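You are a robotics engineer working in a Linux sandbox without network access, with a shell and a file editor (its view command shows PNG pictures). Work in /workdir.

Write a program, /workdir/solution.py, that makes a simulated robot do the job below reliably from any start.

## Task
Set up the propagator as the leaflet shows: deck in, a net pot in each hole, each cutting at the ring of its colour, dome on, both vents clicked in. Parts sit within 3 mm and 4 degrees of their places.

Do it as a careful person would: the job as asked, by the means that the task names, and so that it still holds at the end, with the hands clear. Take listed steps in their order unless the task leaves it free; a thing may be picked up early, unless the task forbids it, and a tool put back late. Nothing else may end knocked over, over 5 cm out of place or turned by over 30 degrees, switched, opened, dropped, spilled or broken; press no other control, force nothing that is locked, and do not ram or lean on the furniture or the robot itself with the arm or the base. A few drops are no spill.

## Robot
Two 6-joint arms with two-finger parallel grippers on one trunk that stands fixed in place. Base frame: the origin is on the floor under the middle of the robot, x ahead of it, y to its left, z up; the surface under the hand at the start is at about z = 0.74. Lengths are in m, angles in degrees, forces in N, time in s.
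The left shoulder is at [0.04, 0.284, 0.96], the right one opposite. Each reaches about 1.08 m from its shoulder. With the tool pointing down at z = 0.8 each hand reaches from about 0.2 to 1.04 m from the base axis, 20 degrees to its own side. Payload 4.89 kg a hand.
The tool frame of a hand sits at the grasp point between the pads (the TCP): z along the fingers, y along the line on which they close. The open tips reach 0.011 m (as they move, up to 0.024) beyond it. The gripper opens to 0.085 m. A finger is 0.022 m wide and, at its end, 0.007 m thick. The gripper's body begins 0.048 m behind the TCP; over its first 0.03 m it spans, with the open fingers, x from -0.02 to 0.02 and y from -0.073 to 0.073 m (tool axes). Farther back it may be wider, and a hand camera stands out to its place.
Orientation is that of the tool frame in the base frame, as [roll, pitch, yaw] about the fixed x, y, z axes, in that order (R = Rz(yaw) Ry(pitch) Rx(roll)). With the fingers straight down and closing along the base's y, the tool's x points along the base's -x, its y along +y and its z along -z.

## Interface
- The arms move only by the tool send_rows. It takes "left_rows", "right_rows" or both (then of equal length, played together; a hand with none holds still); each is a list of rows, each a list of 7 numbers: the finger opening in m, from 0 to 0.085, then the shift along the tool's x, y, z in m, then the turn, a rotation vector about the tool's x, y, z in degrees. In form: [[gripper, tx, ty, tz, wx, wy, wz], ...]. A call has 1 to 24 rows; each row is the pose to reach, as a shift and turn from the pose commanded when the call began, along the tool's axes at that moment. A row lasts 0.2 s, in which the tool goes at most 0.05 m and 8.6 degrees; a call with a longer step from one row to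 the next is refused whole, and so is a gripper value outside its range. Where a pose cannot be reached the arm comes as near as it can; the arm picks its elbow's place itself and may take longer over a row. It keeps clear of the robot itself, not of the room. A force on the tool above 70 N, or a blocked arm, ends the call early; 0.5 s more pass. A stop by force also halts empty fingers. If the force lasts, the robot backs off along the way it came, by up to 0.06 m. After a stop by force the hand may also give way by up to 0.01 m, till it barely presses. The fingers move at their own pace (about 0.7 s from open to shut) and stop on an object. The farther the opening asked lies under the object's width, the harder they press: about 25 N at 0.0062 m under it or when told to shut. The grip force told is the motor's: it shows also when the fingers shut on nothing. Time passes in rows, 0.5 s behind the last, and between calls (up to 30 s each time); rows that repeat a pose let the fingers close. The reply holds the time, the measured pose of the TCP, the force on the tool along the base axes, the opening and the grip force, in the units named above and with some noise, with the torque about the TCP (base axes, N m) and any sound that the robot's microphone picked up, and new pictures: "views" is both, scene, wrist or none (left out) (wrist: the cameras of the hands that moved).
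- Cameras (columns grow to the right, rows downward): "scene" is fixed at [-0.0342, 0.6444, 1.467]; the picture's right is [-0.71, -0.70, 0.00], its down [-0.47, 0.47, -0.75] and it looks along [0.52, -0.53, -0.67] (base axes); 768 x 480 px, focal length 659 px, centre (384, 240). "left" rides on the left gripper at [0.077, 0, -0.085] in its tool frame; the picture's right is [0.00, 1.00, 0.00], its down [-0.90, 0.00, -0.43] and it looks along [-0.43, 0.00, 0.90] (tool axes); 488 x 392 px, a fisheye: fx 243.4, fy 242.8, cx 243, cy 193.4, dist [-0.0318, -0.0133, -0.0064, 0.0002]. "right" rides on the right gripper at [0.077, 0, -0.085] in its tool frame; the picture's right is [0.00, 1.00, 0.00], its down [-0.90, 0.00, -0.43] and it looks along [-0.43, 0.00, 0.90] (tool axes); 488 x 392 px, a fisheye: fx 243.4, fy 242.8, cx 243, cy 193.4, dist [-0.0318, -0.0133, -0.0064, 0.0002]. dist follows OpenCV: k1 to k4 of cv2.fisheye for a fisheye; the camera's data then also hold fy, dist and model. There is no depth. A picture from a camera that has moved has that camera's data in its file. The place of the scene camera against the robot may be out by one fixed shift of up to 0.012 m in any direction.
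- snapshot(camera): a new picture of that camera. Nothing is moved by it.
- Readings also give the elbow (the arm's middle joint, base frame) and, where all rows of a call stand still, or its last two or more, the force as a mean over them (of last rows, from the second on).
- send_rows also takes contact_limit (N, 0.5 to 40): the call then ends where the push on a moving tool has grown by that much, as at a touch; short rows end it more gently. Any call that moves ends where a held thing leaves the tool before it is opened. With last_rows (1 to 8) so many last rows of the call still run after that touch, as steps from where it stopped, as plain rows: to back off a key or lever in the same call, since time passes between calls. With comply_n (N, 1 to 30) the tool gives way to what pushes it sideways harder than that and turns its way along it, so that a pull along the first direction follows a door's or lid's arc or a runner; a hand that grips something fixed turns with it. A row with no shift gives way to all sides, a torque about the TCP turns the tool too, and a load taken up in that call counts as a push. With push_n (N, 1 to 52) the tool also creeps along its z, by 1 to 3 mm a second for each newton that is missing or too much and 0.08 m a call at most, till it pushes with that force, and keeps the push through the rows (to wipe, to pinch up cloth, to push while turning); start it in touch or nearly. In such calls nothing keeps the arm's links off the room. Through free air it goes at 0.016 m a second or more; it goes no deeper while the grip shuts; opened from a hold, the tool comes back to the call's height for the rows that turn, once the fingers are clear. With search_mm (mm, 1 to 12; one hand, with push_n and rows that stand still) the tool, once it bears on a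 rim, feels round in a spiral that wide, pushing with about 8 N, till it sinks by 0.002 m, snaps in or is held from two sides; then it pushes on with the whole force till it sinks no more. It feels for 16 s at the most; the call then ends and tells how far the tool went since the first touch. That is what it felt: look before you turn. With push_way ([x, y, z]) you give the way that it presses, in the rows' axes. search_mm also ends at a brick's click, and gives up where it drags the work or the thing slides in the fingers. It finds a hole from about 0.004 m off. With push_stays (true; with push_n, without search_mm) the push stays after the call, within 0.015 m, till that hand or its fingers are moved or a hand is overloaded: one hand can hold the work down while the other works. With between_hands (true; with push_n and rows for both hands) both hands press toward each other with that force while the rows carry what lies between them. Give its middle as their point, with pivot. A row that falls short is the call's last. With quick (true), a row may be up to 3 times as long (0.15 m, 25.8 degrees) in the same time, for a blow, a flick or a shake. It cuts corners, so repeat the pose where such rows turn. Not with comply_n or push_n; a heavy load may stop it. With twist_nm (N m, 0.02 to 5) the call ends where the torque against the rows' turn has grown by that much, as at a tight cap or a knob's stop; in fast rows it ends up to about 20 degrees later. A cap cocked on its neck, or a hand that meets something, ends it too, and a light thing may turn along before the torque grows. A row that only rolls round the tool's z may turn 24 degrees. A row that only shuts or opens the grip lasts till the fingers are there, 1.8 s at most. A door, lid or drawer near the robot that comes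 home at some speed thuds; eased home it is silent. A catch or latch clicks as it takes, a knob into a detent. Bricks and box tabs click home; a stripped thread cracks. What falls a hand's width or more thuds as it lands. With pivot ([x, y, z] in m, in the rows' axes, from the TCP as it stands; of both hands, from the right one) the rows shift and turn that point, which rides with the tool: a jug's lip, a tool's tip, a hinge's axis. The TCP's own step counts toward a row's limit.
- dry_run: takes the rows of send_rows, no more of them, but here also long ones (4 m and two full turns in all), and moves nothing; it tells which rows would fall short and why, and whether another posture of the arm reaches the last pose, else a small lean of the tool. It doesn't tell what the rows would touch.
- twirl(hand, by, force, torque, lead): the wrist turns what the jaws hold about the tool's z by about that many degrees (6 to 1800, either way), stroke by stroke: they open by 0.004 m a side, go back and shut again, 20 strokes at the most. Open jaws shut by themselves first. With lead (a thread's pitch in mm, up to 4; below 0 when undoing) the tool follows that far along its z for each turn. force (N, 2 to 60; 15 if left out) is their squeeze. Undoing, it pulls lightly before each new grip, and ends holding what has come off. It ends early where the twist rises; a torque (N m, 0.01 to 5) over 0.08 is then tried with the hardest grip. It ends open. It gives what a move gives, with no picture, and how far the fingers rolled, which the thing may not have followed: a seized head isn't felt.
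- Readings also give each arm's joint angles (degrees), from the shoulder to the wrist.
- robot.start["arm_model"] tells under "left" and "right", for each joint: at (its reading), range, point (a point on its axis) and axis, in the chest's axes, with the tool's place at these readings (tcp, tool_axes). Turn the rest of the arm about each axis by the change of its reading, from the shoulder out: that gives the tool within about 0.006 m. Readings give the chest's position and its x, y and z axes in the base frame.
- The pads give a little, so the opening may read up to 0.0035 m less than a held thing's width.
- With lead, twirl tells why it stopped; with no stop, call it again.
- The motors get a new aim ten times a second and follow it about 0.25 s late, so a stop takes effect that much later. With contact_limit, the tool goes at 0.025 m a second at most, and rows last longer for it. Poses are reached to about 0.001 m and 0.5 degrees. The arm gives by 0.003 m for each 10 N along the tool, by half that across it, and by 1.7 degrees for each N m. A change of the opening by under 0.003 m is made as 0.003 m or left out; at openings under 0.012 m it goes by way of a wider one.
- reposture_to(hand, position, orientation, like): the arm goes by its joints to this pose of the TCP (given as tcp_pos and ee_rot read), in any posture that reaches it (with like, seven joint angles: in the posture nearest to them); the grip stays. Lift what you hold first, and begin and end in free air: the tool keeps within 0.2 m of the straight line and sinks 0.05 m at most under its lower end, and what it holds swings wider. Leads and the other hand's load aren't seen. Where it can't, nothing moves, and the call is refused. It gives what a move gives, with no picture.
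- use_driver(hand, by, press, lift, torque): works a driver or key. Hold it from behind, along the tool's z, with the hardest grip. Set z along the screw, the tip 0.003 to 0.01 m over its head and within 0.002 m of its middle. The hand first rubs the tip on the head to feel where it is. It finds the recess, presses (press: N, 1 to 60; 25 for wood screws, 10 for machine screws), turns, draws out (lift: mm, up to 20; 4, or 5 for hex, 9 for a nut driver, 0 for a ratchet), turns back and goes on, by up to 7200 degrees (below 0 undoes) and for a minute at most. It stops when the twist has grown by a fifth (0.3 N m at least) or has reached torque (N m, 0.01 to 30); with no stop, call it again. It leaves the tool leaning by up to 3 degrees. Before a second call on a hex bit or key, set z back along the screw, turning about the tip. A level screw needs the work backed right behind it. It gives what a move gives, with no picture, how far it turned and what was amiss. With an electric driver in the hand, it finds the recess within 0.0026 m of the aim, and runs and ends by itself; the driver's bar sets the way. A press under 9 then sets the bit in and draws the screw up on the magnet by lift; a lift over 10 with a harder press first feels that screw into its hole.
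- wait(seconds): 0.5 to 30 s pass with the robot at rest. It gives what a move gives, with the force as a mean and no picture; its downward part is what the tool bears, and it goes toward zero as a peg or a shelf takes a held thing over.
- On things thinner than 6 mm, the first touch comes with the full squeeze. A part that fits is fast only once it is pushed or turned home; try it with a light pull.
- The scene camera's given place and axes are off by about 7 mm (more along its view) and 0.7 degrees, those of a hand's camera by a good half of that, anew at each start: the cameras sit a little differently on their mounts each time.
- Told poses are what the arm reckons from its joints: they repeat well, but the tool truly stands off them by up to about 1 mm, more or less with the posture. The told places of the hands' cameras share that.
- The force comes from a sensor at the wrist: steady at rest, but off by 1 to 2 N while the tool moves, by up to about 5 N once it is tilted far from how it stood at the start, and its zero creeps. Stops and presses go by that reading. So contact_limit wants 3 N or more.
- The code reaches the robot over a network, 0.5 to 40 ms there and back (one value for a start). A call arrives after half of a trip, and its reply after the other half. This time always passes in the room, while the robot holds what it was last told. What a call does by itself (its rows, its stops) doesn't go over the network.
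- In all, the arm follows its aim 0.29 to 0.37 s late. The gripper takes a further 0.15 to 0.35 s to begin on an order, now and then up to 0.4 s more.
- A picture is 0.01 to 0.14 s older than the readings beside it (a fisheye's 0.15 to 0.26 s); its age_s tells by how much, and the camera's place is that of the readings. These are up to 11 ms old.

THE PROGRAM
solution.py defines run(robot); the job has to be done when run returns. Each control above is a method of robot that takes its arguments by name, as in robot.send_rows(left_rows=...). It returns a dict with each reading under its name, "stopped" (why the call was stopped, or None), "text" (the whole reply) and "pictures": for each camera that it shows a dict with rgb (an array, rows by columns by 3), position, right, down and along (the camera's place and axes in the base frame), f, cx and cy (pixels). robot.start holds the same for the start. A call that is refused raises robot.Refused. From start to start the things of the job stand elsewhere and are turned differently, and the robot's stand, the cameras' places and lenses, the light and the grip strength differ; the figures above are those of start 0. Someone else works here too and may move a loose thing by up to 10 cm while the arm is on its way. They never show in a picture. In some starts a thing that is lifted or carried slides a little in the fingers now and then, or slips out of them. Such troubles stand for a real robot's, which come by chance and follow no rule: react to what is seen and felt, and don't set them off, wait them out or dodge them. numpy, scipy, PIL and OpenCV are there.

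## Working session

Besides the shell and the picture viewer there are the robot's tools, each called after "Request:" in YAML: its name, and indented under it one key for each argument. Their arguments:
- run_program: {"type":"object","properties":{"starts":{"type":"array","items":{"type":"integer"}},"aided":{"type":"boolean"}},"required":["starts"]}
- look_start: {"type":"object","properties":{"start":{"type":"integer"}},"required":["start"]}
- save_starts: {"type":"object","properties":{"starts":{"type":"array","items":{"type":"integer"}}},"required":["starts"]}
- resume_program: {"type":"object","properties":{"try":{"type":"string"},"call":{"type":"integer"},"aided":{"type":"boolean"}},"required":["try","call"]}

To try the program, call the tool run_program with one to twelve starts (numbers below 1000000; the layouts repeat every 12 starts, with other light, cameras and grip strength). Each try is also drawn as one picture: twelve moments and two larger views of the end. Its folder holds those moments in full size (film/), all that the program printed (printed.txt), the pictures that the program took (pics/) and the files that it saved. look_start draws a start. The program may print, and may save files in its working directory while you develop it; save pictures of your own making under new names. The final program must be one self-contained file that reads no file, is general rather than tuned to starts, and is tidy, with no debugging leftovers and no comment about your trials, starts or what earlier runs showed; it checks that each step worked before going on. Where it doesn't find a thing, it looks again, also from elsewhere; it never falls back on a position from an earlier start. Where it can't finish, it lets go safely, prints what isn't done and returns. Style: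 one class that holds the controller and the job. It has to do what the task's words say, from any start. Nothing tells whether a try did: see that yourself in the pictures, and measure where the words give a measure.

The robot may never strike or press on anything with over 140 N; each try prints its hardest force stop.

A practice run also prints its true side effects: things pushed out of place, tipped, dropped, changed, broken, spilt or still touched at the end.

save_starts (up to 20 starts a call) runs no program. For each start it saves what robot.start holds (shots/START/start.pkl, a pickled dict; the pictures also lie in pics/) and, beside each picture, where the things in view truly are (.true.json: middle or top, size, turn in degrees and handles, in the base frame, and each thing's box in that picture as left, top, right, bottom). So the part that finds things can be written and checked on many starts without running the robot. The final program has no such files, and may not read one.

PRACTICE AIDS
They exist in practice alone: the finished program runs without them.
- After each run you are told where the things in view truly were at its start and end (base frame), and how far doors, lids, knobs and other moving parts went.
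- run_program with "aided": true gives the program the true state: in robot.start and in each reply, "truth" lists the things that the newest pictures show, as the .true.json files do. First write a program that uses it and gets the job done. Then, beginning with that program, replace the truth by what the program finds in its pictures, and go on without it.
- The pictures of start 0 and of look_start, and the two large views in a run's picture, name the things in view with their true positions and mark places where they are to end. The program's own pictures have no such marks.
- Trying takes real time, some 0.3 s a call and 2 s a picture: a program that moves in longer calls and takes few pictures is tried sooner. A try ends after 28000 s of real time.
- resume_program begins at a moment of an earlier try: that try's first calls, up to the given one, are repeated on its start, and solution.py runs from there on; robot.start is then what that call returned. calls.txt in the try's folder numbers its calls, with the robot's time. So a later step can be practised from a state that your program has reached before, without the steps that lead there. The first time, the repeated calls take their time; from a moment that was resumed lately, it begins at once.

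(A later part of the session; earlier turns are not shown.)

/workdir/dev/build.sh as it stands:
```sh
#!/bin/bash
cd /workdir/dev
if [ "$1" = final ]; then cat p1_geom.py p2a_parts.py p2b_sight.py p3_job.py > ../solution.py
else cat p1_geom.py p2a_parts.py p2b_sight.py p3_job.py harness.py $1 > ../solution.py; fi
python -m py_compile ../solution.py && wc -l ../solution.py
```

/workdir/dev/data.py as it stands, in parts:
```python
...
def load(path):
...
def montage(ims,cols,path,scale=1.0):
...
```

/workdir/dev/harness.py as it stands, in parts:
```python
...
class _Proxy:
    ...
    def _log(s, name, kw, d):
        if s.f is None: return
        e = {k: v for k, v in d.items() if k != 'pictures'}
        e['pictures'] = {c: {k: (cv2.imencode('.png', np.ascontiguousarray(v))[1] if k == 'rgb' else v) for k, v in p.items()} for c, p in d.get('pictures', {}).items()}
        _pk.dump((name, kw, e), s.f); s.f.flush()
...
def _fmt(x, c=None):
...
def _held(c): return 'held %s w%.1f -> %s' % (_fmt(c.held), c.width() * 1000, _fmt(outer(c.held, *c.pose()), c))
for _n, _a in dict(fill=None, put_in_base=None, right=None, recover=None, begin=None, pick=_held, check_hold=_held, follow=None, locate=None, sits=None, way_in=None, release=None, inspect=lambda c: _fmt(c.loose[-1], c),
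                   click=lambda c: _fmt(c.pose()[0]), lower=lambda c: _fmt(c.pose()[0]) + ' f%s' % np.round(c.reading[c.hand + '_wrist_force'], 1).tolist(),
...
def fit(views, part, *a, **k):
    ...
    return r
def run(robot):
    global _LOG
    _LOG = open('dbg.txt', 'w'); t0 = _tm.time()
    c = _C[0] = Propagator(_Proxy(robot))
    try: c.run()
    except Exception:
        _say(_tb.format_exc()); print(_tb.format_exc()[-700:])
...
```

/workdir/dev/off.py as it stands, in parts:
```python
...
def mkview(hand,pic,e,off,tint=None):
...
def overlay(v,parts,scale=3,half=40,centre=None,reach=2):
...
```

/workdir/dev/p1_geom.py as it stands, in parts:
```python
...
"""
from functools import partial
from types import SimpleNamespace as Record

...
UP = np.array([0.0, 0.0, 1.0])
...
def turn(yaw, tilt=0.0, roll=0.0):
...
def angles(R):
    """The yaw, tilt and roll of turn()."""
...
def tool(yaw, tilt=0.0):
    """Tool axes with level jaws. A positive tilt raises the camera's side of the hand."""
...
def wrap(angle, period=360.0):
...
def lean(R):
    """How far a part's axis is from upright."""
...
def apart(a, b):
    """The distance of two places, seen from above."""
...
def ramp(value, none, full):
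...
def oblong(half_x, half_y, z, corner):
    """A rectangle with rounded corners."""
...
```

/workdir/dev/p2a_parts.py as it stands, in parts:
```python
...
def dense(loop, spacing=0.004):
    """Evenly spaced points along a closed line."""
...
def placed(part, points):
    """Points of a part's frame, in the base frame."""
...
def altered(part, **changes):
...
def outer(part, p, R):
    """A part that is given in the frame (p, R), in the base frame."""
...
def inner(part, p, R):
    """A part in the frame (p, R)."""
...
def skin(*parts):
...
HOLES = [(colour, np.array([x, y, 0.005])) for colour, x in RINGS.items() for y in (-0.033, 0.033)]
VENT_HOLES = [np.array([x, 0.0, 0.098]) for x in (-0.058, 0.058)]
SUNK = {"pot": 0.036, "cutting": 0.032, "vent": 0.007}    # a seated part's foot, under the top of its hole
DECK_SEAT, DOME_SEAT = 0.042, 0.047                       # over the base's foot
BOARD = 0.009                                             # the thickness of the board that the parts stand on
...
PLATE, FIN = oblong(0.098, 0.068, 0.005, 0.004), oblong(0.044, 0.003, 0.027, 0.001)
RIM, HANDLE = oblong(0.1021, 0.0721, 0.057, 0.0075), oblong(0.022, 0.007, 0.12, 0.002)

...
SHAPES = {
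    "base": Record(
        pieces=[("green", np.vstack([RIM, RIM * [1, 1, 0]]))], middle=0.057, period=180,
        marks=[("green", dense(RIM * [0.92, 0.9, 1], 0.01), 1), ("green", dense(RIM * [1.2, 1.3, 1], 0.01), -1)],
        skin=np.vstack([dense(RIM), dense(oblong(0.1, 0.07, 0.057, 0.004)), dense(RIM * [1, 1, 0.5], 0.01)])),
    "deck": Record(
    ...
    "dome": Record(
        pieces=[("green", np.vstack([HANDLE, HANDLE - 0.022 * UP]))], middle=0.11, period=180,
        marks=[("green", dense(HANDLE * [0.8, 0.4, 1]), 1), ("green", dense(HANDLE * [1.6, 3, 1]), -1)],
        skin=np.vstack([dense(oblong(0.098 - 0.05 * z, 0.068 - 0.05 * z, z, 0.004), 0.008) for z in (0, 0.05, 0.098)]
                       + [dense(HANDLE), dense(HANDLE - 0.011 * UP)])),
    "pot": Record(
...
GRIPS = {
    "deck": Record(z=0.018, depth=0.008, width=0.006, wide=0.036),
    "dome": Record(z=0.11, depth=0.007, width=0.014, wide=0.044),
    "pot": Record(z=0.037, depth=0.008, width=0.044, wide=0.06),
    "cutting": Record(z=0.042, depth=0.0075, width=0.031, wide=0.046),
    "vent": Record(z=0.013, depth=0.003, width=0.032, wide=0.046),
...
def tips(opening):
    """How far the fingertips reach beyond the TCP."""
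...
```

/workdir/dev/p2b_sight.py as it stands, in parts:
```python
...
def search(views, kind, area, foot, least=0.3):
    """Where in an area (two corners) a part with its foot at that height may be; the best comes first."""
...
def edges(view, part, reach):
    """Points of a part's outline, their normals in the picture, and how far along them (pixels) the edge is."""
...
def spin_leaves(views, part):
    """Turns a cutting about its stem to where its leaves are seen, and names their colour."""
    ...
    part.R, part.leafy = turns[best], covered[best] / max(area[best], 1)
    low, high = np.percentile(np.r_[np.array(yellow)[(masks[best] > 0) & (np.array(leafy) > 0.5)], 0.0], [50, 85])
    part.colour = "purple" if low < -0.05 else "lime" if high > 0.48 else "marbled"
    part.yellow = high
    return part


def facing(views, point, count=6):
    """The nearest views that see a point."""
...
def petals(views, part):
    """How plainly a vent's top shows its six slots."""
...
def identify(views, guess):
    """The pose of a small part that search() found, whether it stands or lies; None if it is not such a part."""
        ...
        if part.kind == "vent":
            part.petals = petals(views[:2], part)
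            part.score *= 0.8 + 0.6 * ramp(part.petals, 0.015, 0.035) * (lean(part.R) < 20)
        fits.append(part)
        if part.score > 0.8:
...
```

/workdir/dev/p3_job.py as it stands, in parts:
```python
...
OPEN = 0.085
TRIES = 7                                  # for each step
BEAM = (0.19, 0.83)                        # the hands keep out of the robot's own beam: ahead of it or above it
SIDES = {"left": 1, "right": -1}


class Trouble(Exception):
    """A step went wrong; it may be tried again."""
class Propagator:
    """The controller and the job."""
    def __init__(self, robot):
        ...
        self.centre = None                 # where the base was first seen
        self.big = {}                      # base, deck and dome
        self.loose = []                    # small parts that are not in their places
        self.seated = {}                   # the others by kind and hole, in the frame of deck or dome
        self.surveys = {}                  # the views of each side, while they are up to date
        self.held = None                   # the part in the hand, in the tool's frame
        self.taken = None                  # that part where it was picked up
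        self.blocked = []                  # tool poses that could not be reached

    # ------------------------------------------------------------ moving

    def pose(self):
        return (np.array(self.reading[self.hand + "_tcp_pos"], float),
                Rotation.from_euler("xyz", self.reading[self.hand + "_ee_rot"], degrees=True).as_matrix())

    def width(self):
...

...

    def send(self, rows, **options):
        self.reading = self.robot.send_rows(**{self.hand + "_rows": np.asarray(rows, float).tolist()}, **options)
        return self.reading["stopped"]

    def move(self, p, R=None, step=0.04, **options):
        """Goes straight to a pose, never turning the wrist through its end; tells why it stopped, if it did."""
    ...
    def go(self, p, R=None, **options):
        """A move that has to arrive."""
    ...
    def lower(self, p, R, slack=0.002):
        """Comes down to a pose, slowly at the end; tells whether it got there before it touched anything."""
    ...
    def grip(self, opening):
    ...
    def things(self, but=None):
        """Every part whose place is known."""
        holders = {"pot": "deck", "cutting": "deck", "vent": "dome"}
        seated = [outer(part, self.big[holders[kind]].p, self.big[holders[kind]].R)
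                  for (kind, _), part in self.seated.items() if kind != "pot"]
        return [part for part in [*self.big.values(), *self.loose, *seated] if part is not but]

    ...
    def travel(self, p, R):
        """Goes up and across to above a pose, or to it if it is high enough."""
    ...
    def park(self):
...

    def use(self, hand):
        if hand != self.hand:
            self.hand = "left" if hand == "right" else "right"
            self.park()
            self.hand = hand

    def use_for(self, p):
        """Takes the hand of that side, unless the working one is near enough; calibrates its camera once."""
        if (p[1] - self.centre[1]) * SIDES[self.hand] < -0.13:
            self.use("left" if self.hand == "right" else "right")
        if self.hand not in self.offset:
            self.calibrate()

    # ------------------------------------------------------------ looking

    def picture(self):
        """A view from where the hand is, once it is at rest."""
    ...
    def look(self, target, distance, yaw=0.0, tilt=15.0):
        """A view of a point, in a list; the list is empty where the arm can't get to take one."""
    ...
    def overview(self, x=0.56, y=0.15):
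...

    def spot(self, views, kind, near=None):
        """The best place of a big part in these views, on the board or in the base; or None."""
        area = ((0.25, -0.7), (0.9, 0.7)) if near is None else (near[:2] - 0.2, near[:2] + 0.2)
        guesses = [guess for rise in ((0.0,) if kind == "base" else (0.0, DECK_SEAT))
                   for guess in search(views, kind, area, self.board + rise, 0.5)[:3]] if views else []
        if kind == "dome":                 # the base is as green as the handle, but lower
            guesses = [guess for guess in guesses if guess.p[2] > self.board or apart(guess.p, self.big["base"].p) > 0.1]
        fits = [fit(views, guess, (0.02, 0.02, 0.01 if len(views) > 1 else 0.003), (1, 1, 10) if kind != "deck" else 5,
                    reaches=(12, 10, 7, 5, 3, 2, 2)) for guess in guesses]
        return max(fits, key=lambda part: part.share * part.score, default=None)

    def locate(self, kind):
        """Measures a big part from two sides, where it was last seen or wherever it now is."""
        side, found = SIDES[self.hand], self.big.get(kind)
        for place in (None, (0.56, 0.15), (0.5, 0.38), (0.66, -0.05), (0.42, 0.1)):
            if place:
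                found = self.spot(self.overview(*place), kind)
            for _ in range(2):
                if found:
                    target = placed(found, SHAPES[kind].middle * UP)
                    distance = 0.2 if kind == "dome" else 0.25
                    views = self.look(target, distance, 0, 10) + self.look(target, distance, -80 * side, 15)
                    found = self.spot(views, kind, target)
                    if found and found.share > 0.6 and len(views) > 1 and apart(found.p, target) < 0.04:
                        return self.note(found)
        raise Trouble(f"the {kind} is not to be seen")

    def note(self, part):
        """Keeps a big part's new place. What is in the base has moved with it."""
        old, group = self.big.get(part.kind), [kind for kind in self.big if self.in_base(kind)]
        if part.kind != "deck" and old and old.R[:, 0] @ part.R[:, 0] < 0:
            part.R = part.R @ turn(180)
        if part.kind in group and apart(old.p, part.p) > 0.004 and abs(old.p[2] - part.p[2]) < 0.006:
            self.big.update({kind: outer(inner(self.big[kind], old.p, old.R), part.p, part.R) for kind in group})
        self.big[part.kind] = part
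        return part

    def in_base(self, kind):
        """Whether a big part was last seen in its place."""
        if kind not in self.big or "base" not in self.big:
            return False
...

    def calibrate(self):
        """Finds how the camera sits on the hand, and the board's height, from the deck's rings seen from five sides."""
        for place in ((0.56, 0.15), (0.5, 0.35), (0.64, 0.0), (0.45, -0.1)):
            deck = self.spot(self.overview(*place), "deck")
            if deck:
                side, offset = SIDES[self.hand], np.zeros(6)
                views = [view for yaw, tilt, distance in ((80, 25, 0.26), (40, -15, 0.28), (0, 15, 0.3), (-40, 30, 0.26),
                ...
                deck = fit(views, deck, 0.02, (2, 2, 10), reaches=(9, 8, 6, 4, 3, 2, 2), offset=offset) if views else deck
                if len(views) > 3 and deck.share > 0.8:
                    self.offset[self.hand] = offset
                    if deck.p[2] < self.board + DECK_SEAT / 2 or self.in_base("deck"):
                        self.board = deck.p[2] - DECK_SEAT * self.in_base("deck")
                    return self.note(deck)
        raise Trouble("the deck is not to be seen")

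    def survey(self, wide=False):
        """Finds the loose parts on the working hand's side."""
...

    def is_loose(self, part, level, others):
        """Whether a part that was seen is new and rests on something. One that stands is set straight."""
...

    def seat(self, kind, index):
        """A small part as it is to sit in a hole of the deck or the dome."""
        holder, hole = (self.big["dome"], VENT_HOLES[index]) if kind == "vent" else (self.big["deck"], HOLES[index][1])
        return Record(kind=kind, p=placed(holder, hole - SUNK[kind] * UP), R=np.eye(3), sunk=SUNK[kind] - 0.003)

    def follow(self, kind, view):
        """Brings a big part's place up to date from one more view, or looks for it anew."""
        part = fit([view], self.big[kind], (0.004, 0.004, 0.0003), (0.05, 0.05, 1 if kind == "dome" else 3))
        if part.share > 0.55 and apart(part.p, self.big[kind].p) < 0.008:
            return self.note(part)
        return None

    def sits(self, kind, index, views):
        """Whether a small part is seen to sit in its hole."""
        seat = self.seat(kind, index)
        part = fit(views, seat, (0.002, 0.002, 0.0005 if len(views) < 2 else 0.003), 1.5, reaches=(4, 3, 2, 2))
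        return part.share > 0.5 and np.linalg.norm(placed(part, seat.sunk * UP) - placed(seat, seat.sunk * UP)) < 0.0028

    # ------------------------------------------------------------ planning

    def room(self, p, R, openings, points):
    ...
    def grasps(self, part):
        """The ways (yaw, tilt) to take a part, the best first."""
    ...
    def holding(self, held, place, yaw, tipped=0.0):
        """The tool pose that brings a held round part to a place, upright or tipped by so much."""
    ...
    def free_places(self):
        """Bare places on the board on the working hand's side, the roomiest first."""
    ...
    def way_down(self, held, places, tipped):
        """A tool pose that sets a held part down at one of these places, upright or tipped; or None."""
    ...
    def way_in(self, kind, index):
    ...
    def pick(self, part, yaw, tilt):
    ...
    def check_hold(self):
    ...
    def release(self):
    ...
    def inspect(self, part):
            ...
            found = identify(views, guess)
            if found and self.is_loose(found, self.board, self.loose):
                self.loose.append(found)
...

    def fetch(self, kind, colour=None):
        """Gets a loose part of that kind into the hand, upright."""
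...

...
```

```bash
cd /workdir/dev; export OMP_NUM_THREADS=1 OPENBLAS_NUM_THREADS=1; cat >> data.py <<'E'
import json, glob, os
def pics(run):
    """[(number, hand, picture dict)] from the pics folder"""
    out=[]
    for f in sorted(glob.glob(run+'/pics/*.json')):
        if f.endswith('.true.json'): continue
        b=os.path.basename(f)[:-5]; n,h=b.split('_')[:2]
        d=json.load(open(f)); d['file']=f[:-5]+'.png'; out.append((int(n),h,d))
    return sorted(out,key=lambda t:t[0])
def rd(d):
    if 'rgb' not in d: d['rgb']=cv2.imread(d['file'])[...,::-1].copy()
    return d
E
cat >> off.py <<'E'
def nomview(hand,pic,off,width=.085,tint=None):
    C=np.array([pic['right'],pic['down'],pic['along']]).T; N=np.array([[0,1,0],[-.9,0,-.433],[-.433,0,.9]]).T
    u,_,vt=np.linalg.svd(C@N.T); R=u@vt; p=np.array(pic['position'])-R@[.077,0,-.085]
    e={hand+'_tcp_pos':p,hand+'_ee_rot':Rotation.from_matrix(R).as_euler('xyz',degrees=True),hand+'_gripper_width':width}
    return mkview(hand,rd(pic),e,off,tint)
E
cat > u1.py <<'E'
from off import *
P=[(n,d) for n,h,d in pics('../runs/011_start4') if h=='left']
print([n for n,d in P])
off=np.array([-0.7,0.8,6.7,-1.9,5.2,4.1])/1000
base=Record(kind='base',p=np.array([.590,-.0098,.7485]),R=turn(90))
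vs=[nomview('left',d,off) for n,d in P if n>320][:2]
for k in ('base','deck'):
    for foot in (.7494,.7914):
        print(k,foot,[(g.p.round(3),round(angles(g.R)[0]),round(g.score,2)) for g in search(vs[:2],k,((.4,-.2),(.8,.2)),foot,0.2)[:3]])
b=fit(vs[:2],base,(.02,.02,.01),(1,1,10),reaches=(12,10,7,5,3,2,2)); print(b.p,angles(b.R),b.share)
montage([overlay(v,[b],2,150) for v in vs[:2]],2,'/tmp/a.png')
E
timeout 300 python u1.py; ls ../runs/011_start4/pics | grep -c true
```

```text
[0, 58, 61, 63, 66, 68, 71, 73, 76, 78, 80, 83, 85, 127, 135, 141, 146, 154, 161, 166, 173, 180, 185, 192, 199, 203, 211, 218, 336, 338, 340, 343, 345, 347, 351, 353, 355, 357, 360, 362, 366, 368, 370, 372, 374, 376, 381, 383, 385, 387, 389, 391, 395, 397, 400, 402, 404, 406, 410, 412, 414, 416, 418, 421, 425, 427, 429, 431, 433, 435]
base 0.7494 [(array([ 0.59 , -0.006,  0.749]), 90, np.float32(0.38)), (array([0.562, 0.024, 0.749]), 0, np.float32(0.3)), (array([ 0.56 , -0.042,  0.749]), 0, np.float32(0.26))]
base 0.7914 []
deck 0.7494 []
deck 0.7914 [(array([ 0.586, -0.01 ,  0.791]), 90, np.float32(0.69)), (array([ 0.586, -0.13 ,  0.791]), -90, np.float32(0.38)), (array([ 0.654, -0.01 ,  0.791]), 90, np.float32(0.36))]
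[ 0.58829733 -0.00905414  0.74839851] [89.83805704 -0.56508644  0.1970214 ] 0.9253112033195021
0
```

View /tmp/a.png

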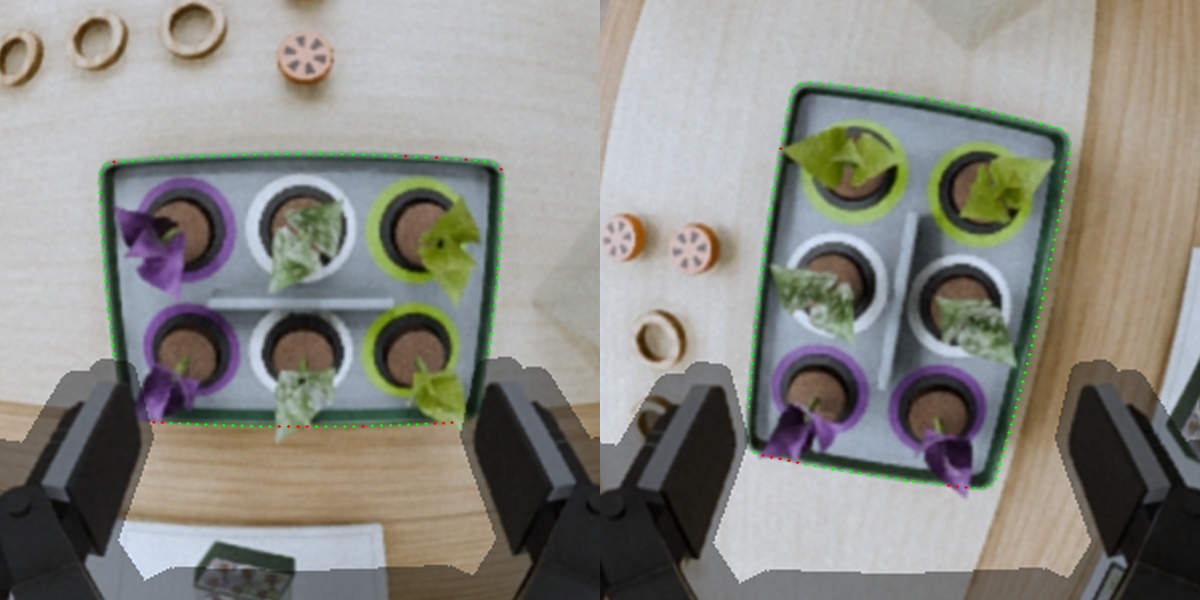

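```bash
cd /workdir/dev; export OMP_NUM_THREADS=1 OPENBLAS_NUM_THREADS=1; cat > u2.py <<'E'
from off import *
P=[(n,d) for n,h,d in pics('../runs/011_start4') if h=='left']
off=np.array([-0.7,0.8,6.7,-1.9,5.2,4.1])/1000
vs=[nomview('left',d,off) for n,d in P if 0<n<90 or 340<n<348]
dome=Record(kind='dome',p=np.array([.6152,.2592,.7494]),R=turn(50.7))
vs=facing(vs,placed(dome,.11*UP),8)
print([np.round(np.linalg.norm(v.p-placed(dome,.11*UP)),3) for v in vs])
for top,bot,hx,hy in [(.12,.098,.022,.007),(.118,.098,.022,.007),(.116,.098,.022,.007),(.12,.102,.022,.007),(.12,.098,.021,.007),(.12,.098,.023,.007),(.12,.098,.022,.006),(.12,.098,.022,.008)]:
    H=oblong(hx,hy,top,.002); SHAPES['dome'].pieces=[('green',np.vstack([H,H-(top-bot)*UP]))]
    b=fit(vs,dome,(.01,.01,.0005),(.2,.2,10),reaches=(7,5,3,2,2))
    o=np.concatenate([edges(v,b,2)[2] for v in vs]); print(top,bot,hx,hy,b.p.round(4),angles(b.R).round(1),round(b.share,2),np.nanmean(o).round(2),np.nanstd(o).round(2))
H=oblong(.022,.007,.12,.002); SHAPES['dome'].pieces=[('green',np.vstack([H,H-.022*UP]))]
b=fit(vs,dome,(.01,.01,.0005),(.2,.2,10),reaches=(7,5,3,2,2))
montage([overlay(v,[b],4,37) for v in vs[:8]],4,'/tmp/a.png')
E
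timeout 300 python u2.py
```

```text
[np.float64(0.193), np.float64(0.234), np.float64(0.343), np.float64(0.351), np.float64(0.364), np.float64(0.38), np.float64(0.437)]
0.12 0.098 0.022 0.007 [0.6147 0.2601 0.7491] [50.5  0.   0.1] 0.88 -0.71 0.51
0.118 0.098 0.022 0.007 [0.6147 0.2602 0.7497] [51.  0.  0.] 0.92 -0.47 0.47
0.116 0.098 0.022 0.007 [0.6148 0.2604 0.7505] [51.  0.  0.] 0.91 -0.24 0.49
0.12 0.102 0.022 0.007 [0.6148 0.2598 0.7478] [51.  0. -0.] 0.87 -0.21 0.53
0.12 0.098 0.021 0.007 [0.6151 0.2606 0.749 ] [49.9  0.   0.1] 0.87 -0.45 0.65
0.12 0.098 0.023 0.007 [0.6151 0.2606 0.7488] [50.9  0.   0.1] 0.79 -0.9 0.55
0.12 0.098 0.022 0.006 [0.6144 0.2601 0.7489] [50.7  0.   0.1] 0.83 -0.17 0.63
0.12 0.098 0.022 0.008 [0.6151 0.2602 0.7492] [50.7  0.   0. ] 0.85 -1.18 0.49
```

View /tmp/a.png

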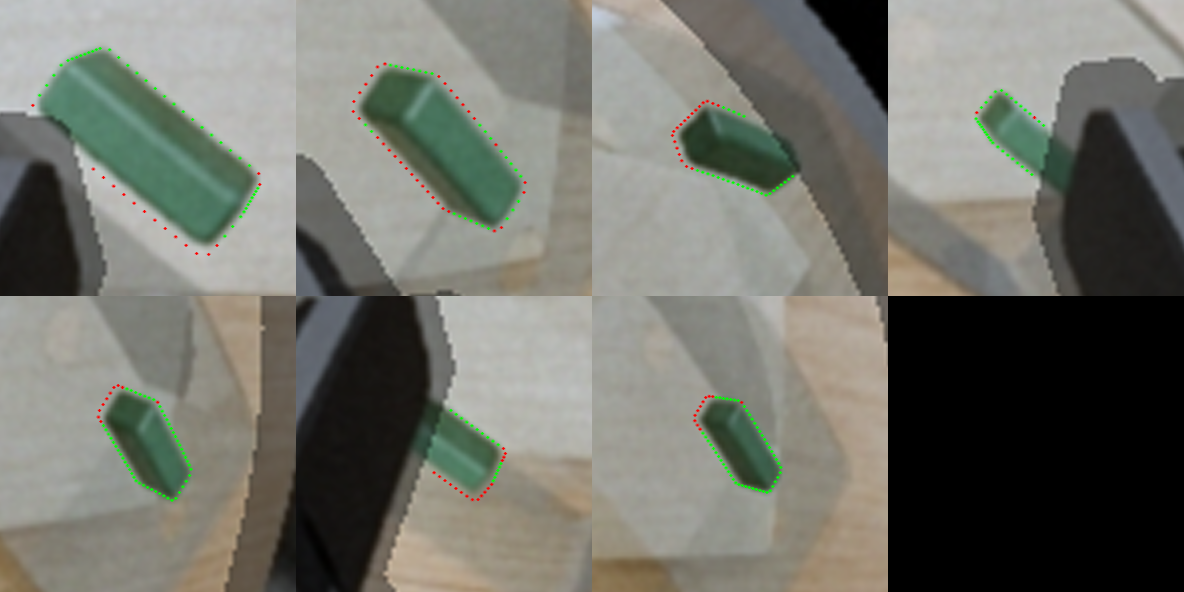

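```bash
cd /workdir/dev; export OMP_NUM_THREADS=1 OPENBLAS_NUM_THREADS=1; cat > u2.py <<'E'
from off import *
import itertools
P=[(n,d) for n,h,d in pics('../runs/011_start4') if h=='left']
off=np.array([-0.7,0.8,6.7,-1.9,5.2,4.1])/1000
vs=[nomview('left',d,off) for n,d in P if 0<n<90 or 340<n<348]
dome=Record(kind='dome',p=np.array([.6147,.2602,.7494]),R=turn(51))
vs=facing(vs,placed(dome,.11*UP),8)
def H(top,bot,hx,hy,r): return np.vstack([oblong(hx-i,hy-i,z,r-i+1e-4) for z,i in ((top,r*.6),(top-r*.6,0),(bot+r*.6,0),(bot,r*.6))])
res=[]
for top,bot,hx,hy,r in itertools.product((.12,.118),(.098,.1),(.022,.0215),(.007,.0065),(.002,.003,.004)):
    SHAPES['dome'].pieces=[('green',H(top,bot,hx,hy,r))]
    b=fit(vs,dome,(.01,.01,.002),(.2,.2,10),reaches=(3,2,2))
    o=np.concatenate([edges(v,b,2)[2] for v in vs]); res.append((np.nanstd(o).round(3),np.nanmean(o).round(2),top,bot,hx,hy,r,b.p.round(4).tolist(),round(b.share,2)))
for r in sorted(res)[:14]: print(*r)
E
timeout 300 python u2.py
```

```text
0.452 -0.42 0.12 0.098 0.022 0.007 0.002 [0.6147, 0.2602, 0.7489] 0.93
0.457 -0.19 0.12 0.098 0.022 0.007 0.003 [0.6147, 0.2601, 0.7489] 0.92
0.472 -0.17 0.12 0.1 0.022 0.007 0.002 [0.6148, 0.2602, 0.748] 0.92
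0.472 0.05 0.12 0.1 0.022 0.007 0.003 [0.6146, 0.2601, 0.748] 0.93
0.473 -0.18 0.118 0.098 0.022 0.007 0.002 [0.6148, 0.2602, 0.7499] 0.92
0.473 0.05 0.118 0.098 0.022 0.007 0.003 [0.6146, 0.2601, 0.75] 0.93
0.474 -0.05 0.118 0.098 0.0215 0.007 0.002 [0.6148, 0.2603, 0.7497] 0.9
0.474 -0.05 0.12 0.1 0.0215 0.007 0.002 [0.6148, 0.2603, 0.7478] 0.9
0.475 -0.01 0.12 0.098 0.0215 0.0065 0.002 [0.6148, 0.2603, 0.7489] 0.91
0.476 -0.29 0.12 0.098 0.0215 0.007 0.002 [0.6148, 0.2604, 0.7488] 0.91
0.478 0.2 0.118 0.098 0.0215 0.0065 0.002 [0.6147, 0.2602, 0.7501] 0.97
0.478 0.2 0.12 0.1 0.0215 0.0065 0.002 [0.6147, 0.2602, 0.7481] 0.97
0.48 0.06 0.12 0.098 0.022 0.007 0.004 [0.6146, 0.2601, 0.7488] 0.9
0.492 0.08 0.12 0.098 0.022 0.0065 0.003 [0.6146, 0.2602, 0.749] 0.94
```

```bash
cd /workdir/dev; cp p3_job.py p3_job_v1.py; python - <<'E'
import re
def sub(f,a,b):
    s=open(f).read(); assert s.count(a)==1,(f,a,s.count(a)); open(f,'w').write(s.replace(a,b))
def between(f,a,b,new):
    s=open(f).read(); i=s.index(a); j=s.index(b,i); open(f,'w').write(s[:i]+new+s[j:])
f='p2a_parts.py'
sub(f,'RIM, HANDLE = oblong(0.1021, 0.0721, 0.057, 0.0075), oblong(0.022, 0.007, 0.12, 0.002)',
 'RIM, HANDLE = oblong(0.1021, 0.0721, 0.057, 0.0075), oblong(0.022, 0.007, 0.1185, 0.003)\nHANDLE_TOP = oblong(0.0205, 0.0055, 0.12, 0.0015)')
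sub(f,'pieces=[("green", np.vstack([HANDLE, HANDLE - 0.022 * UP]))], middle=0.11, period=180,',
 'pieces=[("green", np.vstack([HANDLE_TOP, HANDLE, HANDLE - 0.019 * UP, HANDLE_TOP - 0.022 * UP]))],\n        middle=0.11, period=180,')
sub(f,'+ [dense(HANDLE), dense(HANDLE - 0.011 * UP)])),','+ [dense(HANDLE_TOP), dense(HANDLE), dense(HANDLE - 0.011 * UP)])),')
sub(f,'DECK_SEAT, DOME_SEAT = 0.042, 0.047                       # over the base\'s foot',
      'SEATS = {"base": 0.0, "deck": 0.042, "dome": 0.047}       # a seated part\'s foot, over the base\'s foot\nTOPS = {"deck": 0.005, "dome": 0.098}                     # where the holes are\nHOLDERS = {"pot": "deck", "cutting": "deck", "vent": "dome"}')
f='p2b_sight.py'
sub(f,'''    low, high = np.percentile(np.r_[np.array(yellow)[(masks[best] > 0) & (np.array(leafy) > 0.5)], 0.0], [50, 85])
    part.colour = "purple" if low < -0.05 else "lime" if high > 0.48 else "marbled"
    part.yellow = high
''','''    yellow = np.r_[np.array(yellow)[(masks[best] > 0) & (np.array(leafy) > 0.5)], 0.0]
    part.yellow = np.percentile(yellow, 85)
    part.colour = "purple" if np.median(yellow) < -0.05 else "lime" if part.yellow > 0.48 else "marbled"
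''')
sub(f,'''            part.petals = petals(views[:2], part)
            part.score *= 0.8 + 0.6 * ramp(part.petals, 0.015, 0.035) * (lean(part.R) < 20)
''','''            part.score *= 0.8 + 0.6 * ramp(petals(views[:2], part), 0.015, 0.035) * (lean(part.R) < 20)
''')
f='p3_job.py'
between(f,'        self.big = {}  ','    # ------------------------------------------------------------ moving','''        self.big = {}                      # base, deck and dome
        self.assembled = {"base"}          # those of them that are in their places
        self.loose = []                    # small parts that are not in their places
        self.seated = {}                   # the others by kind and hole, in the frame of deck or dome
        self.surveys = {}                  # the views of each side, while they are up to date
        self.searches = []                 # where else to look for a part that is missing
        self.held = None                   # the part in the hand, in the tool's frame
        self.taken = None                  # that part where it was picked up
        self.blocked = []                  # tool poses at which a grasp has failed
        self.heard = ""                    # the sounds since this was last cleared
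        self.checked = False               # whether the finished work has been looked over

''')
sub(f,'''**options)
        return self.reading["stopped"]''','''**options)
        self.heard += str(self.reading.get("heard") or "")
        return self.reading["stopped"]''')
sub(f,'''        holders = {"pot": "deck", "cutting": "deck", "vent": "dome"}
        seated = [outer(part, self.big[holders[kind]].p, self.big[holders[kind]].R)
                  for (kind, _), part in self.seated.items() if kind != "pot"]
''','''        seated = [outer(part, self.big[HOLDERS[kind]].p, self.big[HOLDERS[kind]].R)
                  for (kind, _), part in self.seated.items() if kind != "pot" and HOLDERS[kind] in self.big]
''')
between(f,'    def spot(self','    def calibrate','''    def spot(self, views, kind, near=None):
        """The best place of a big part in these views, on the board or in the base; or None."""
        area = ((0.25, -0.7), (0.9, 0.7)) if near is None else (near[:2] - 0.2, near[:2] + 0.2)
        guesses = [guess for rise in {0.0, SEATS[kind]} for guess in search(views, kind, area, self.board + rise, 0.5)[:3]]
        if kind == "base":                 # a deck in it hides its green floor
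            guesses += [altered(guess, kind=kind, p=guess.p - SEATS["deck"] * UP)
                        for guess in search(views, "deck", area, self.board + SEATS["deck"], 0.5)[:1]]
        if kind == "dome":                 # the base is as green as the handle, but lower
            guesses = [guess for guess in guesses if guess.p[2] > self.board or apart(guess.p, self.big["base"].p) > 0.1]
        if kind in self.big:
            guesses.append(altered(self.big[kind], score=0.5))
        fits = [fit(views, guess, (0.02, 0.02, 0.01 if len(views) > 1 else 0.003), (1, 1, 10) if kind != "deck" else 5,
                    reaches=(12, 10, 7, 5, 3, 2, 2)) for guess in guesses]
        return max((part for part in fits if part.share > 0.3), key=lambda part: part.share * part.score, default=None)

    def locate(self, kind):
        """Measures a big part from two sides, where it was last seen or wherever it now is."""
        side, found = SIDES[self.hand], self.big.get(kind)
        for place in (None, (0.56, 0.15), (0.5, 0.38), (0.66, -0.05), (0.42, 0.1)):
            if place:
                views = self.overview(*place)
                found = self.spot(views, kind) if views else None
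            for _ in range(2):
                if found:
                    target = placed(found, SHAPES[kind].middle * UP)
                    distance = 0.2 if kind == "dome" else 0.25
                    views = self.look(target, distance, 0, 10) + self.look(target, distance, -80 * side, 15)
                    found = self.spot(views, kind, target) if len(views) > 1 else None
                    if found and found.share > 0.6 and apart(found.p, target) < 0.04:
                        return self.note(found)
        raise Trouble(f"the {kind} is not to be seen")

    def note(self, part):
        """Keeps a big part's new place. What is assembled with it has moved with it."""
        old = self.big.get(part.kind)
        if part.kind != "deck" and old and old.R[:, 0] @ part.R[:, 0] < 0:
            part.R = part.R @ turn(180)
        if part.kind in self.assembled and old and apart(old.p, part.p) > 0.005 and abs(old.p[2] - part.p[2]) < 0.004:
            self.big.update({kind: outer(inner(self.big[kind], old.p, old.R), part.p, part.R) for kind in self.assembled})
        self.big[part.kind] = part
        return part

    def in_base(self, kind):
        """Whether the deck or the dome was last seen in its place."""
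        part = inner(self.big[kind], self.big["base"].p, self.big["base"].R)
        return (apart(part.p, [0, 0]) < 0.005 and abs(part.p[2] - SEATS[kind]) < 0.003
                and abs(wrap(angles(part.R)[0], 180)) < 4 and lean(self.big[kind].R) < 2.5)

''')
sub(f,'''            deck = self.spot(self.overview(*place), "deck")
            if deck:
''','''            views = self.overview(*place)
            deck = self.spot(views, "deck") if views else None
            if deck:
''')
sub(f,'''                if len(views) > 3 and deck.share > 0.8:
                    self.offset[self.hand] = offset
                    if deck.p[2] < self.board + DECK_SEAT / 2 or self.in_base("deck"):
                        self.board = deck.p[2] - DECK_SEAT * self.in_base("deck")
''','''                if len(views) > 3 and deck.share > 0.7:
                    if not self.offset:
                        self.board = deck.p[2] - SEATS["deck"] * (deck.p[2] > self.board + SEATS["deck"] / 2)
                    self.offset[self.hand] = offset
''')
between(f,'    def survey(self','    def seat(self','''    def survey(self, hand, wide=False):
        """Finds the loose parts on the bench, on one hand's side."""
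        self.use(hand)
        side = SIDES[hand]
        stops = [(-0.15, 0.0), (0.0, 0.13), (-0.15, 0.17), (-0.15, 0.33), (0.0, 0.32), (-0.08, 0.47)]
        if wide:
            stops = [(0.03, 0.0), (-0.2, -0.04), (-0.08, 0.1), (-0.24, 0.14), (0.06, 0.22), (-0.1, 0.27), (-0.24, 0.34),
                     (0.04, 0.45), (-0.16, 0.5), (-0.05, 0.6)]
        views = [view for x, y in stops
                 for view in self.look(np.r_[self.centre[:2] + [x, side * y], self.board], 0.3, 0, 12 if x < -0.1 else 22)]
        low, high = sorted(self.centre[1] + side * np.array([-0.2, 0.75]))
        found = []
        for kind in HOLDERS:
            for guess in search(views, kind, ((0.22, low), (self.centre[0] + 0.25, high)), self.board, 0.42):
                part = None if self.covers("base", guess.p) else identify(views, guess)
                if part and self.on_bench(part) and self.is_new(part, found):
                    found.append(part)
        seen_anew = [part for part in self.loose if not wide and 0 < side * (part.p - self.centre)[1] + 0.03]
        self.loose = found + [part for part in self.loose if all(part is not other for other in seen_anew)
                              and self.is_new(part, found)]
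        self.surveys[hand] = views
        if "dome" not in self.assembled:
            dome = self.spot(views, "dome")
            if dome and dome.share > 0.55:
                self.big["dome"] = dome

    def covers(self, kind, p):
        """Whether a place is within a big part's footprint."""
        return (np.abs((p - self.big[kind].p) @ self.big[kind].R)[:2] < [0.1, 0.07]).all()

    def on_bench(self, part):
        """Whether a part that was seen rests on the board or the table. One that stands is set straight."""
        if not -BOARD - 0.007 < skin(part)[:, 2].min() - self.board < 0.008:
            return False
        if lean(part.R) < 10:
            foot = self.board - BOARD * (part.p[2] < self.board - 0.55 * BOARD)
            part.p, part.R = np.r_[placed(part, SHAPES[part.kind].middle * UP)[:2], foot], turn(angles(part.R)[0])
        return True

    def is_new(self, part, others):
        """Whether a part that was seen is none of the others, and none that is seated."""
        middle = SHAPES[part.kind].middle * UP
        known = [(other, 0.022) for other in others] + [(self.seat(kind, index), 0.01) for kind, index in self.seated]
        return all(other.kind != part.kind or np.linalg.norm(placed(other, middle) - placed(part, middle)) > least
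                   for other, least in known)

    def look_round(self, kind):
        """Views of the deck or the dome from three sides."""
        target = placed(self.locate(kind), TOPS[kind] * UP)
        return [view for yaw, tilt in ((-80, 15), (0, 20), (70, 15))
                for view in self.look(target, 0.26, yaw * SIDES[self.hand], tilt)]

    def review(self):
        """Looks into the deck's holes and notes what sits in them; gives the views."""
        views = self.look_round("deck")
        for index, (colour, _) in enumerate(HOLES):
            for kind in ("pot", "cutting"):
                known, part = self.seated.pop((kind, index), None), self.seat(kind, index)
                if self.sits(kind, index, views, 0.35 if known else 0.6):
                    if known or kind == "pot" or spin_leaves(views, part).colour == colour:
                        self.seated[kind, index] = known or inner(part, self.big["deck"].p, self.big["deck"].R)
                    elif self.is_new(part, self.loose):
                        self.loose.append(part)
        return views

    def search_top(self, holder, kind):
        """Finds parts of a kind that have fallen on the deck or the dome."""
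        self.use_for(self.big[holder].p)
        views, middle = self.review() if holder == "deck" else self.look_round(holder), self.big[holder].p
        level = middle[2] + TOPS[holder]
        for guess in search(views, kind, (middle[:2] - 0.12, middle[:2] + 0.12), level, 0.42):
            part = identify(views, guess) if self.covers(holder, guess.p) else None
            if part and placed(part, SHAPES[kind].middle * UP)[2] > level - 0.003 and self.is_new(part, self.loose):
                self.loose.append(part)

''')
between(f,'    def seat(self','    # ------------------------------------------------------------ planning','''    def seat(self, kind, index):
        """A small part as it is to sit in a hole of the deck or the dome."""
        hole = VENT_HOLES[index] if kind == "vent" else HOLES[index][1]
        return Record(kind=kind, p=placed(self.big[HOLDERS[kind]], hole - SUNK[kind] * UP), R=np.eye(3), sunk=SUNK[kind] - 0.003)

    def follow(self, kind, view):
        """Brings a big part's place up to date from one more view; tells whether it is still about there."""
        part = fit([view], self.big[kind], (0.004, 0.004, 0.0003), (0.05, 0.05, 0.3 if kind == "dome" else 3))
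        if part.share < 0.55 or apart(part.p, self.big[kind].p) > 0.008:
            return False
        self.note(part)
        return True

    def sits(self, kind, index, views, least=0.5):
        """Whether a small part is seen to sit in its hole."""
        seat = self.seat(kind, index)
        part = fit(views, seat, (0.002, 0.002, 0.0005 if len(views) < 2 else 0.003), 1.5, reaches=(4, 3, 2, 2))
        return part.share > least and np.linalg.norm(placed(part, seat.sunk * UP) - placed(seat, seat.sunk * UP)) < 0.0035

''')
sub(f,'''            if found and self.is_loose(found, self.board, self.loose):''','''            if found and self.on_bench(found) and self.is_new(found, self.loose):''')
between(f,'    def fetch(self','def run(robot):','''    def wanted(self, kind, colour=None):
        """How many holes still want such a part."""
        colours = [name if kind == "cutting" else None for name, _ in HOLES][:2 if kind == "vent" else 6]
        return sum(name == colour and (kind, index) not in self.seated for index, name in enumerate(colours))

    def at_hand(self, kind, colour):
        """The loose parts of a kind. Once all green cuttings are seen, the yellower ones are the lime ones."""
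        greens = [part for part in self.loose if part.kind == "cutting" and part.colour != "purple"]
        limes = self.wanted("cutting", "lime")
        if len(greens) == limes + self.wanted("cutting", "marbled"):
            for rank, part in enumerate(sorted(greens, key=lambda part: -part.yellow)):
                part.colour = "lime" if rank < limes else "marbled"
        return [part for part in self.loose if part.kind == kind and part.colour == colour]

    def find(self, kind, colour):
        """The loose part to take next. Where one is missing, it is looked for in more places."""
        for hand in sorted(SIDES, key=lambda hand: hand != self.hand):
            if hand not in self.surveys:
                self.survey(hand)
        while self.searches and len(self.at_hand(kind, colour)) < self.wanted(kind, colour):
            place = self.searches.pop(0)
            if place in SIDES:
                self.survey(place, wide=True)
            elif place in self.big and (place == "dome" or "dome" not in self.assembled):
                self.search_top(place, kind)
        parts, base = self.at_hand(kind, colour), self.big["base"]
        if not parts:
            raise Trouble(f"no loose {kind} is to be seen")
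        return min(parts, key=lambda part: (not self.covers("base", part.p), -min(part.score, 0.62), lean(part.R) > 20,
                                            apart(part.p, base.p)))

    def fetch(self, kind, colour):
        """Gets a loose part of that kind into the hand, upright."""
        for _ in range(4):
            part = self.find(kind, colour)
            self.use_for(part.p)
            if lean(part.R) > 20:
                self.right(part)
            elif ways := self.grasps(part):
                return self.pick(part, *ways[0])
        raise Trouble(f"the {kind} can't be taken")

    def put_back(self):
        """Sets down what is in the hand: where it was taken, else on a free place, else on what stops it."""
        R = self.taken.R @ self.held.R.T
        ways = [(self.taken.p - R @ self.held.p, R)]
        if self.held.kind in HOLDERS and self.hand in self.surveys:
            ways += filter(None, [self.way_down(self.held, self.free_places(), 0.0)])
        for p, R in ways:
            self.travel(p, R)
            if self.lower(p - 0.001 * UP, R, slack=0.005):
                break
        return self.release()

    def recover(self):
        """After trouble: empties the hand, lifts it, and forgets what may have changed."""
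        if self.held and abs(self.width() - GRIPS[self.held.kind].width) < 0.005:
            part = self.put_back()
        else:
            part = self.held and altered(self.taken, p=np.r_[self.pose()[0][:2], self.board])
            self.held = None
            self.grip(min(self.width() + 0.006, OPEN))
        if part and part.kind in SEATS:
            self.big[part.kind] = part
        self.surveys, self.searches = {}, ["deck", "dome", *SIDES]
        self.travel(*self.pose())

    # ------------------------------------------------------------ the job

    def begin(self):
        self.use("right")
        self.centre = self.locate("base").p

    def put_in_base(self, kind):
        """The deck, with its lime rings to the left, or the dome."""
        if kind not in self.big:
            self.locate(kind)
        self.use_for(self.big[kind].p)
        if self.hand not in self.surveys:
            self.survey(self.hand)
        if kind == "dome":
            self.review()
            if len(self.seated) < 2 * len(HOLES):
                raise Trouble("the deck is not planted yet")
        base, part = self.locate("base"), self.locate(kind)
        if not self.in_base(kind):
            heading = wrap(angles(base.R)[0] - 90, 180) + 90
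            turns = [heading - angles(part.R)[0] + half for half in ((0,) if kind == "deck" else (0, 180))]
            ways = [(way, by) for way in self.grasps(part) for by in turns
                    if self.reaches(base.p + 0.12 * UP, tool(way[0] + by))]
            if not ways:
                raise Trouble(f"the {kind} can't be taken")
            way, by = min(ways, key=lambda pair: abs(wrap(pair[0][0] + pair[1])) // 30 + abs(pair[0][0]) / 45)
            self.pick(part, *way)
            self.lower_into_base(round(wrap(angles(part.R)[0] + by - angles(base.R)[0]) / 180) * 180)
            self.locate(kind)
        if not self.in_base(kind):
            raise Trouble(f"the {kind} does not sit in the base")
        self.assembled.add(kind)

    def lower_into_base(self, yaw):
        """Carries the held deck or dome over the base, at that yaw to it, and lets it down."""
        kind = self.held.kind

        def goal():
            R = turn(angles(self.big["base"].R)[0] + yaw) @ self.held.R.T
            return self.big["base"].p + SEATS[kind] * UP - R @ self.held.p, R

        self.travel(*goal())
        view = self.check_hold()
        if kind == "dome":
            self.follow("base", view)
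        p, R = goal()
        self.go(np.r_[p[:2], self.pose()[0][2]], R)
        if not self.lower(p - 0.001 * UP, R, slack=0.004):
            raise Trouble(f"the {kind} does not go into the base")
        self.big[kind] = self.release()

    def fill(self, kind, index):
        """Puts a pot or a cutting into a hole of the deck, or clicks a vent into the dome."""
        holder = HOLDERS[kind]
        self.fetch(kind, HOLES[index][0] if kind == "cutting" else None)
        for _ in range(2):
            yaw = self.way_in(kind, index)
            self.travel(*self.holding(self.held, self.seat(kind, index).p, yaw))
            if self.follow(holder, self.check_hold()):
                break
            self.locate(holder)
        seat = self.seat(kind, index)
        p, R = self.holding(self.held, seat.p, yaw)
        surface = seat.p[2] + SUNK[kind] + 0.003 * (kind == "cutting")
        p[2] = max(p[2], surface + 0.001 + tips(GRIPS[kind].width) * abs(R[2, 2]) + 0.011 * abs(R[2, 0]))
        self.travel(p, R)
        if kind == "vent":
            self.click(p, R)
        elif not self.lower(p, R, slack=0.004):
            raise Trouble(f"the {kind} does not go into its hole")
        part = altered(self.release(), p=seat.p)
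        if kind != "vent":
            view = self.picture()
            if not (self.follow(holder, view) and self.sits(kind, index, [view])):
                if not self.sits(kind, index, self.look_round(holder)):
                    raise Trouble(f"the {kind} does not sit in its hole")
        self.seated[kind, index] = inner(part, self.big[holder].p, self.big[holder].R)

    def click(self, p, R):
        """Brings the held vent into its hole and pushes until it is heard to click."""
        self.heard = ""
        if not self.lower(p + 0.001 * UP, R, slack=0.003):
            self.send([[self.opening[self.hand], 0, 0, 0, 0, 0, 0]] * 2, push_n=16, search_mm=5)
        for force in (16, 22, 28, None):
            if "snap" in self.heard or "click" in self.heard:
                return
            if force:
                self.move(self.pose()[0] - 0.012 * UP, R, step=0.001, contact_limit=force)
        raise Trouble("the vent does not click")

    def check(self):
        """Looks the finished work over."""
        self.locate("base")
        views = self.look_round("dome")
        if not self.in_base("dome"):
            self.assembled.remove("dome")
            raise Trouble("the dome has left its seat")
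        for index in range(len(VENT_HOLES)):
            if not self.sits("vent", index, views, 0.3):
                del self.seated["vent", index]
                raise Trouble("a vent has left its hole")
        self.checked = True

    def to_do(self):
        """The steps that are not done yet, by name, in the leaflet's order."""
        steps = [("the first look", self.centre is not None, self.begin),
                 ("the deck", "deck" in self.assembled, partial(self.put_in_base, "deck"))]
        steps += [(f"the {kind} for {colour} ring {index % 2 + 1}", (kind, index) in self.seated, partial(self.fill, kind, index))
                  for kind in ("pot", "cutting") for index, (colour, _) in enumerate(HOLES)]
        steps += [("the dome", "dome" in self.assembled, partial(self.put_in_base, "dome"))]
        steps += [(f"vent {index + 1}", ("vent", index) in self.seated, partial(self.fill, "vent", index))
                  for index in range(len(VENT_HOLES))]
        steps += [("the last look", self.checked, self.check)]
        return {name: step for name, done, step in steps if not done}

    def attempt(self, name, step):
        try:
            step()
            return True
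        except (Trouble, self.robot.Refused) as trouble:
            print(f"{name}: {trouble}")
            return False

    def run(self):
        failures, self.searches = Counter(), ["deck", "dome", *SIDES]
        while self.to_do() and max(failures.values(), default=0) < TRIES:
            name, step = next(iter(self.to_do().items()))
            if not self.attempt(name, step):
                failures[name] += 1
                while not self.attempt("backing off", self.recover) and failures[name] < TRIES:
                    failures[name] += 1
        if self.held:
            self.attempt("letting go", self.let_go)
        self.attempt("clearing the hand", self.park)
        print("Not done: " + ", ".join(self.to_do()) if self.to_do() else "The propagator is set up.")

    def let_go(self):
        """The last resort: lowers what is held until it rests on something, and opens."""
        p, R = self.pose()
        self.move(np.r_[p[:2], self.board], R, contact_limit=4)
        self.release()


''')
between(f,'    def use(self, hand)','    # ------------------------------------------------------------ looking','''    def use(self, hand):
        """Makes a hand the working one; calibrates its camera the first time."""
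        if hand != self.hand:
            self.hand = OTHER[hand]
            self.park()
            self.hand = hand
        if hand not in self.offset:
            self.calibrate()

    def use_for(self, p):
        """Takes the hand of that side, unless the working one is near enough."""
        if (p[1] - self.centre[1]) * SIDES[self.hand] < -0.13:
            self.use(OTHER[self.hand])

''')
sub(f,'SIDES = {"left": 1, "right": -1}\n','SIDES = {"left": 1, "right": -1}\nOTHER = {"left": "right", "right": "left"}\n')
sub('p1_geom.py','from functools import partial\n','from collections import Counter\nfrom functools import partial\n')
f='harness.py'
sub(f,"{k: (cv2.imencode('.png', np.ascontiguousarray(v))[1] if k == 'rgb' else v) for k, v in p.items()}","{k: v for k, v in p.items() if k != 'rgb'}")
sub(f,"e = {k: v for k, v in d.items() if k != 'pictures'}","e = {k: v for k, v in d.items() if k not in ('pictures', 'text') and (k != 'truth' or d.get('pictures'))}")
sub(f,"recover=None, begin=None,","recover=None, begin=None, check=None, search_top=lambda c: ' '.join(_fmt(p, c) for p in c.loose), review=lambda c: str(sorted(c.seated)), put_back=None,")
sub(f,"""    c = _C[0] = Propagator(_Proxy(robot))
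""","""    c = _C[0] = Propagator(_Proxy(robot))
    if 'PRESET' in globals(): PRESET(c)
""")
E
cat > resume.py <<'E'

def PRESET(c):
    import pickle
    r = c.robot
    st = dict(r.start)
    st['pictures'] = {h: r.snapshot(camera=h)['pictures'][h] for h in SIDES}
    print('arm_model' in st, list(st)[:30])
    st.setdefault('arm_model', ARM)
    r.start = st
    begin = c.begin
    def b():
        begin(); c.locate('deck')
        if c.in_base('deck'):
            c.assembled.add('deck'); c.review()
    c.begin = b
E
python - <<'E'
import pickle
d=pickle.load(open('/workdir/shots/4/start.pkl','rb'))
open('/workdir/dev/resume.py','a').write('ARM = %r\n'%d['arm_model'])
E
grep -n "DECK_SEAT\|DOME_SEAT" p*.py | grep -v v1; ./build.sh resume.py
```

```text
1323 ../solution.py
```

```bash
cd /workdir/dev; python - <<'E'
s=open('p3_job.py').read()
s=s.replace("                        self.loose.append(part)\n        return views","                        self.loose.append(altered(part, score=1.0))\n        return views")
open('p3_job.py','w').write(s)
E
./build.sh resume.py; python -m pyflakes ../solution.py 2>/dev/null | head
```

```text
1323 ../solution.py
```

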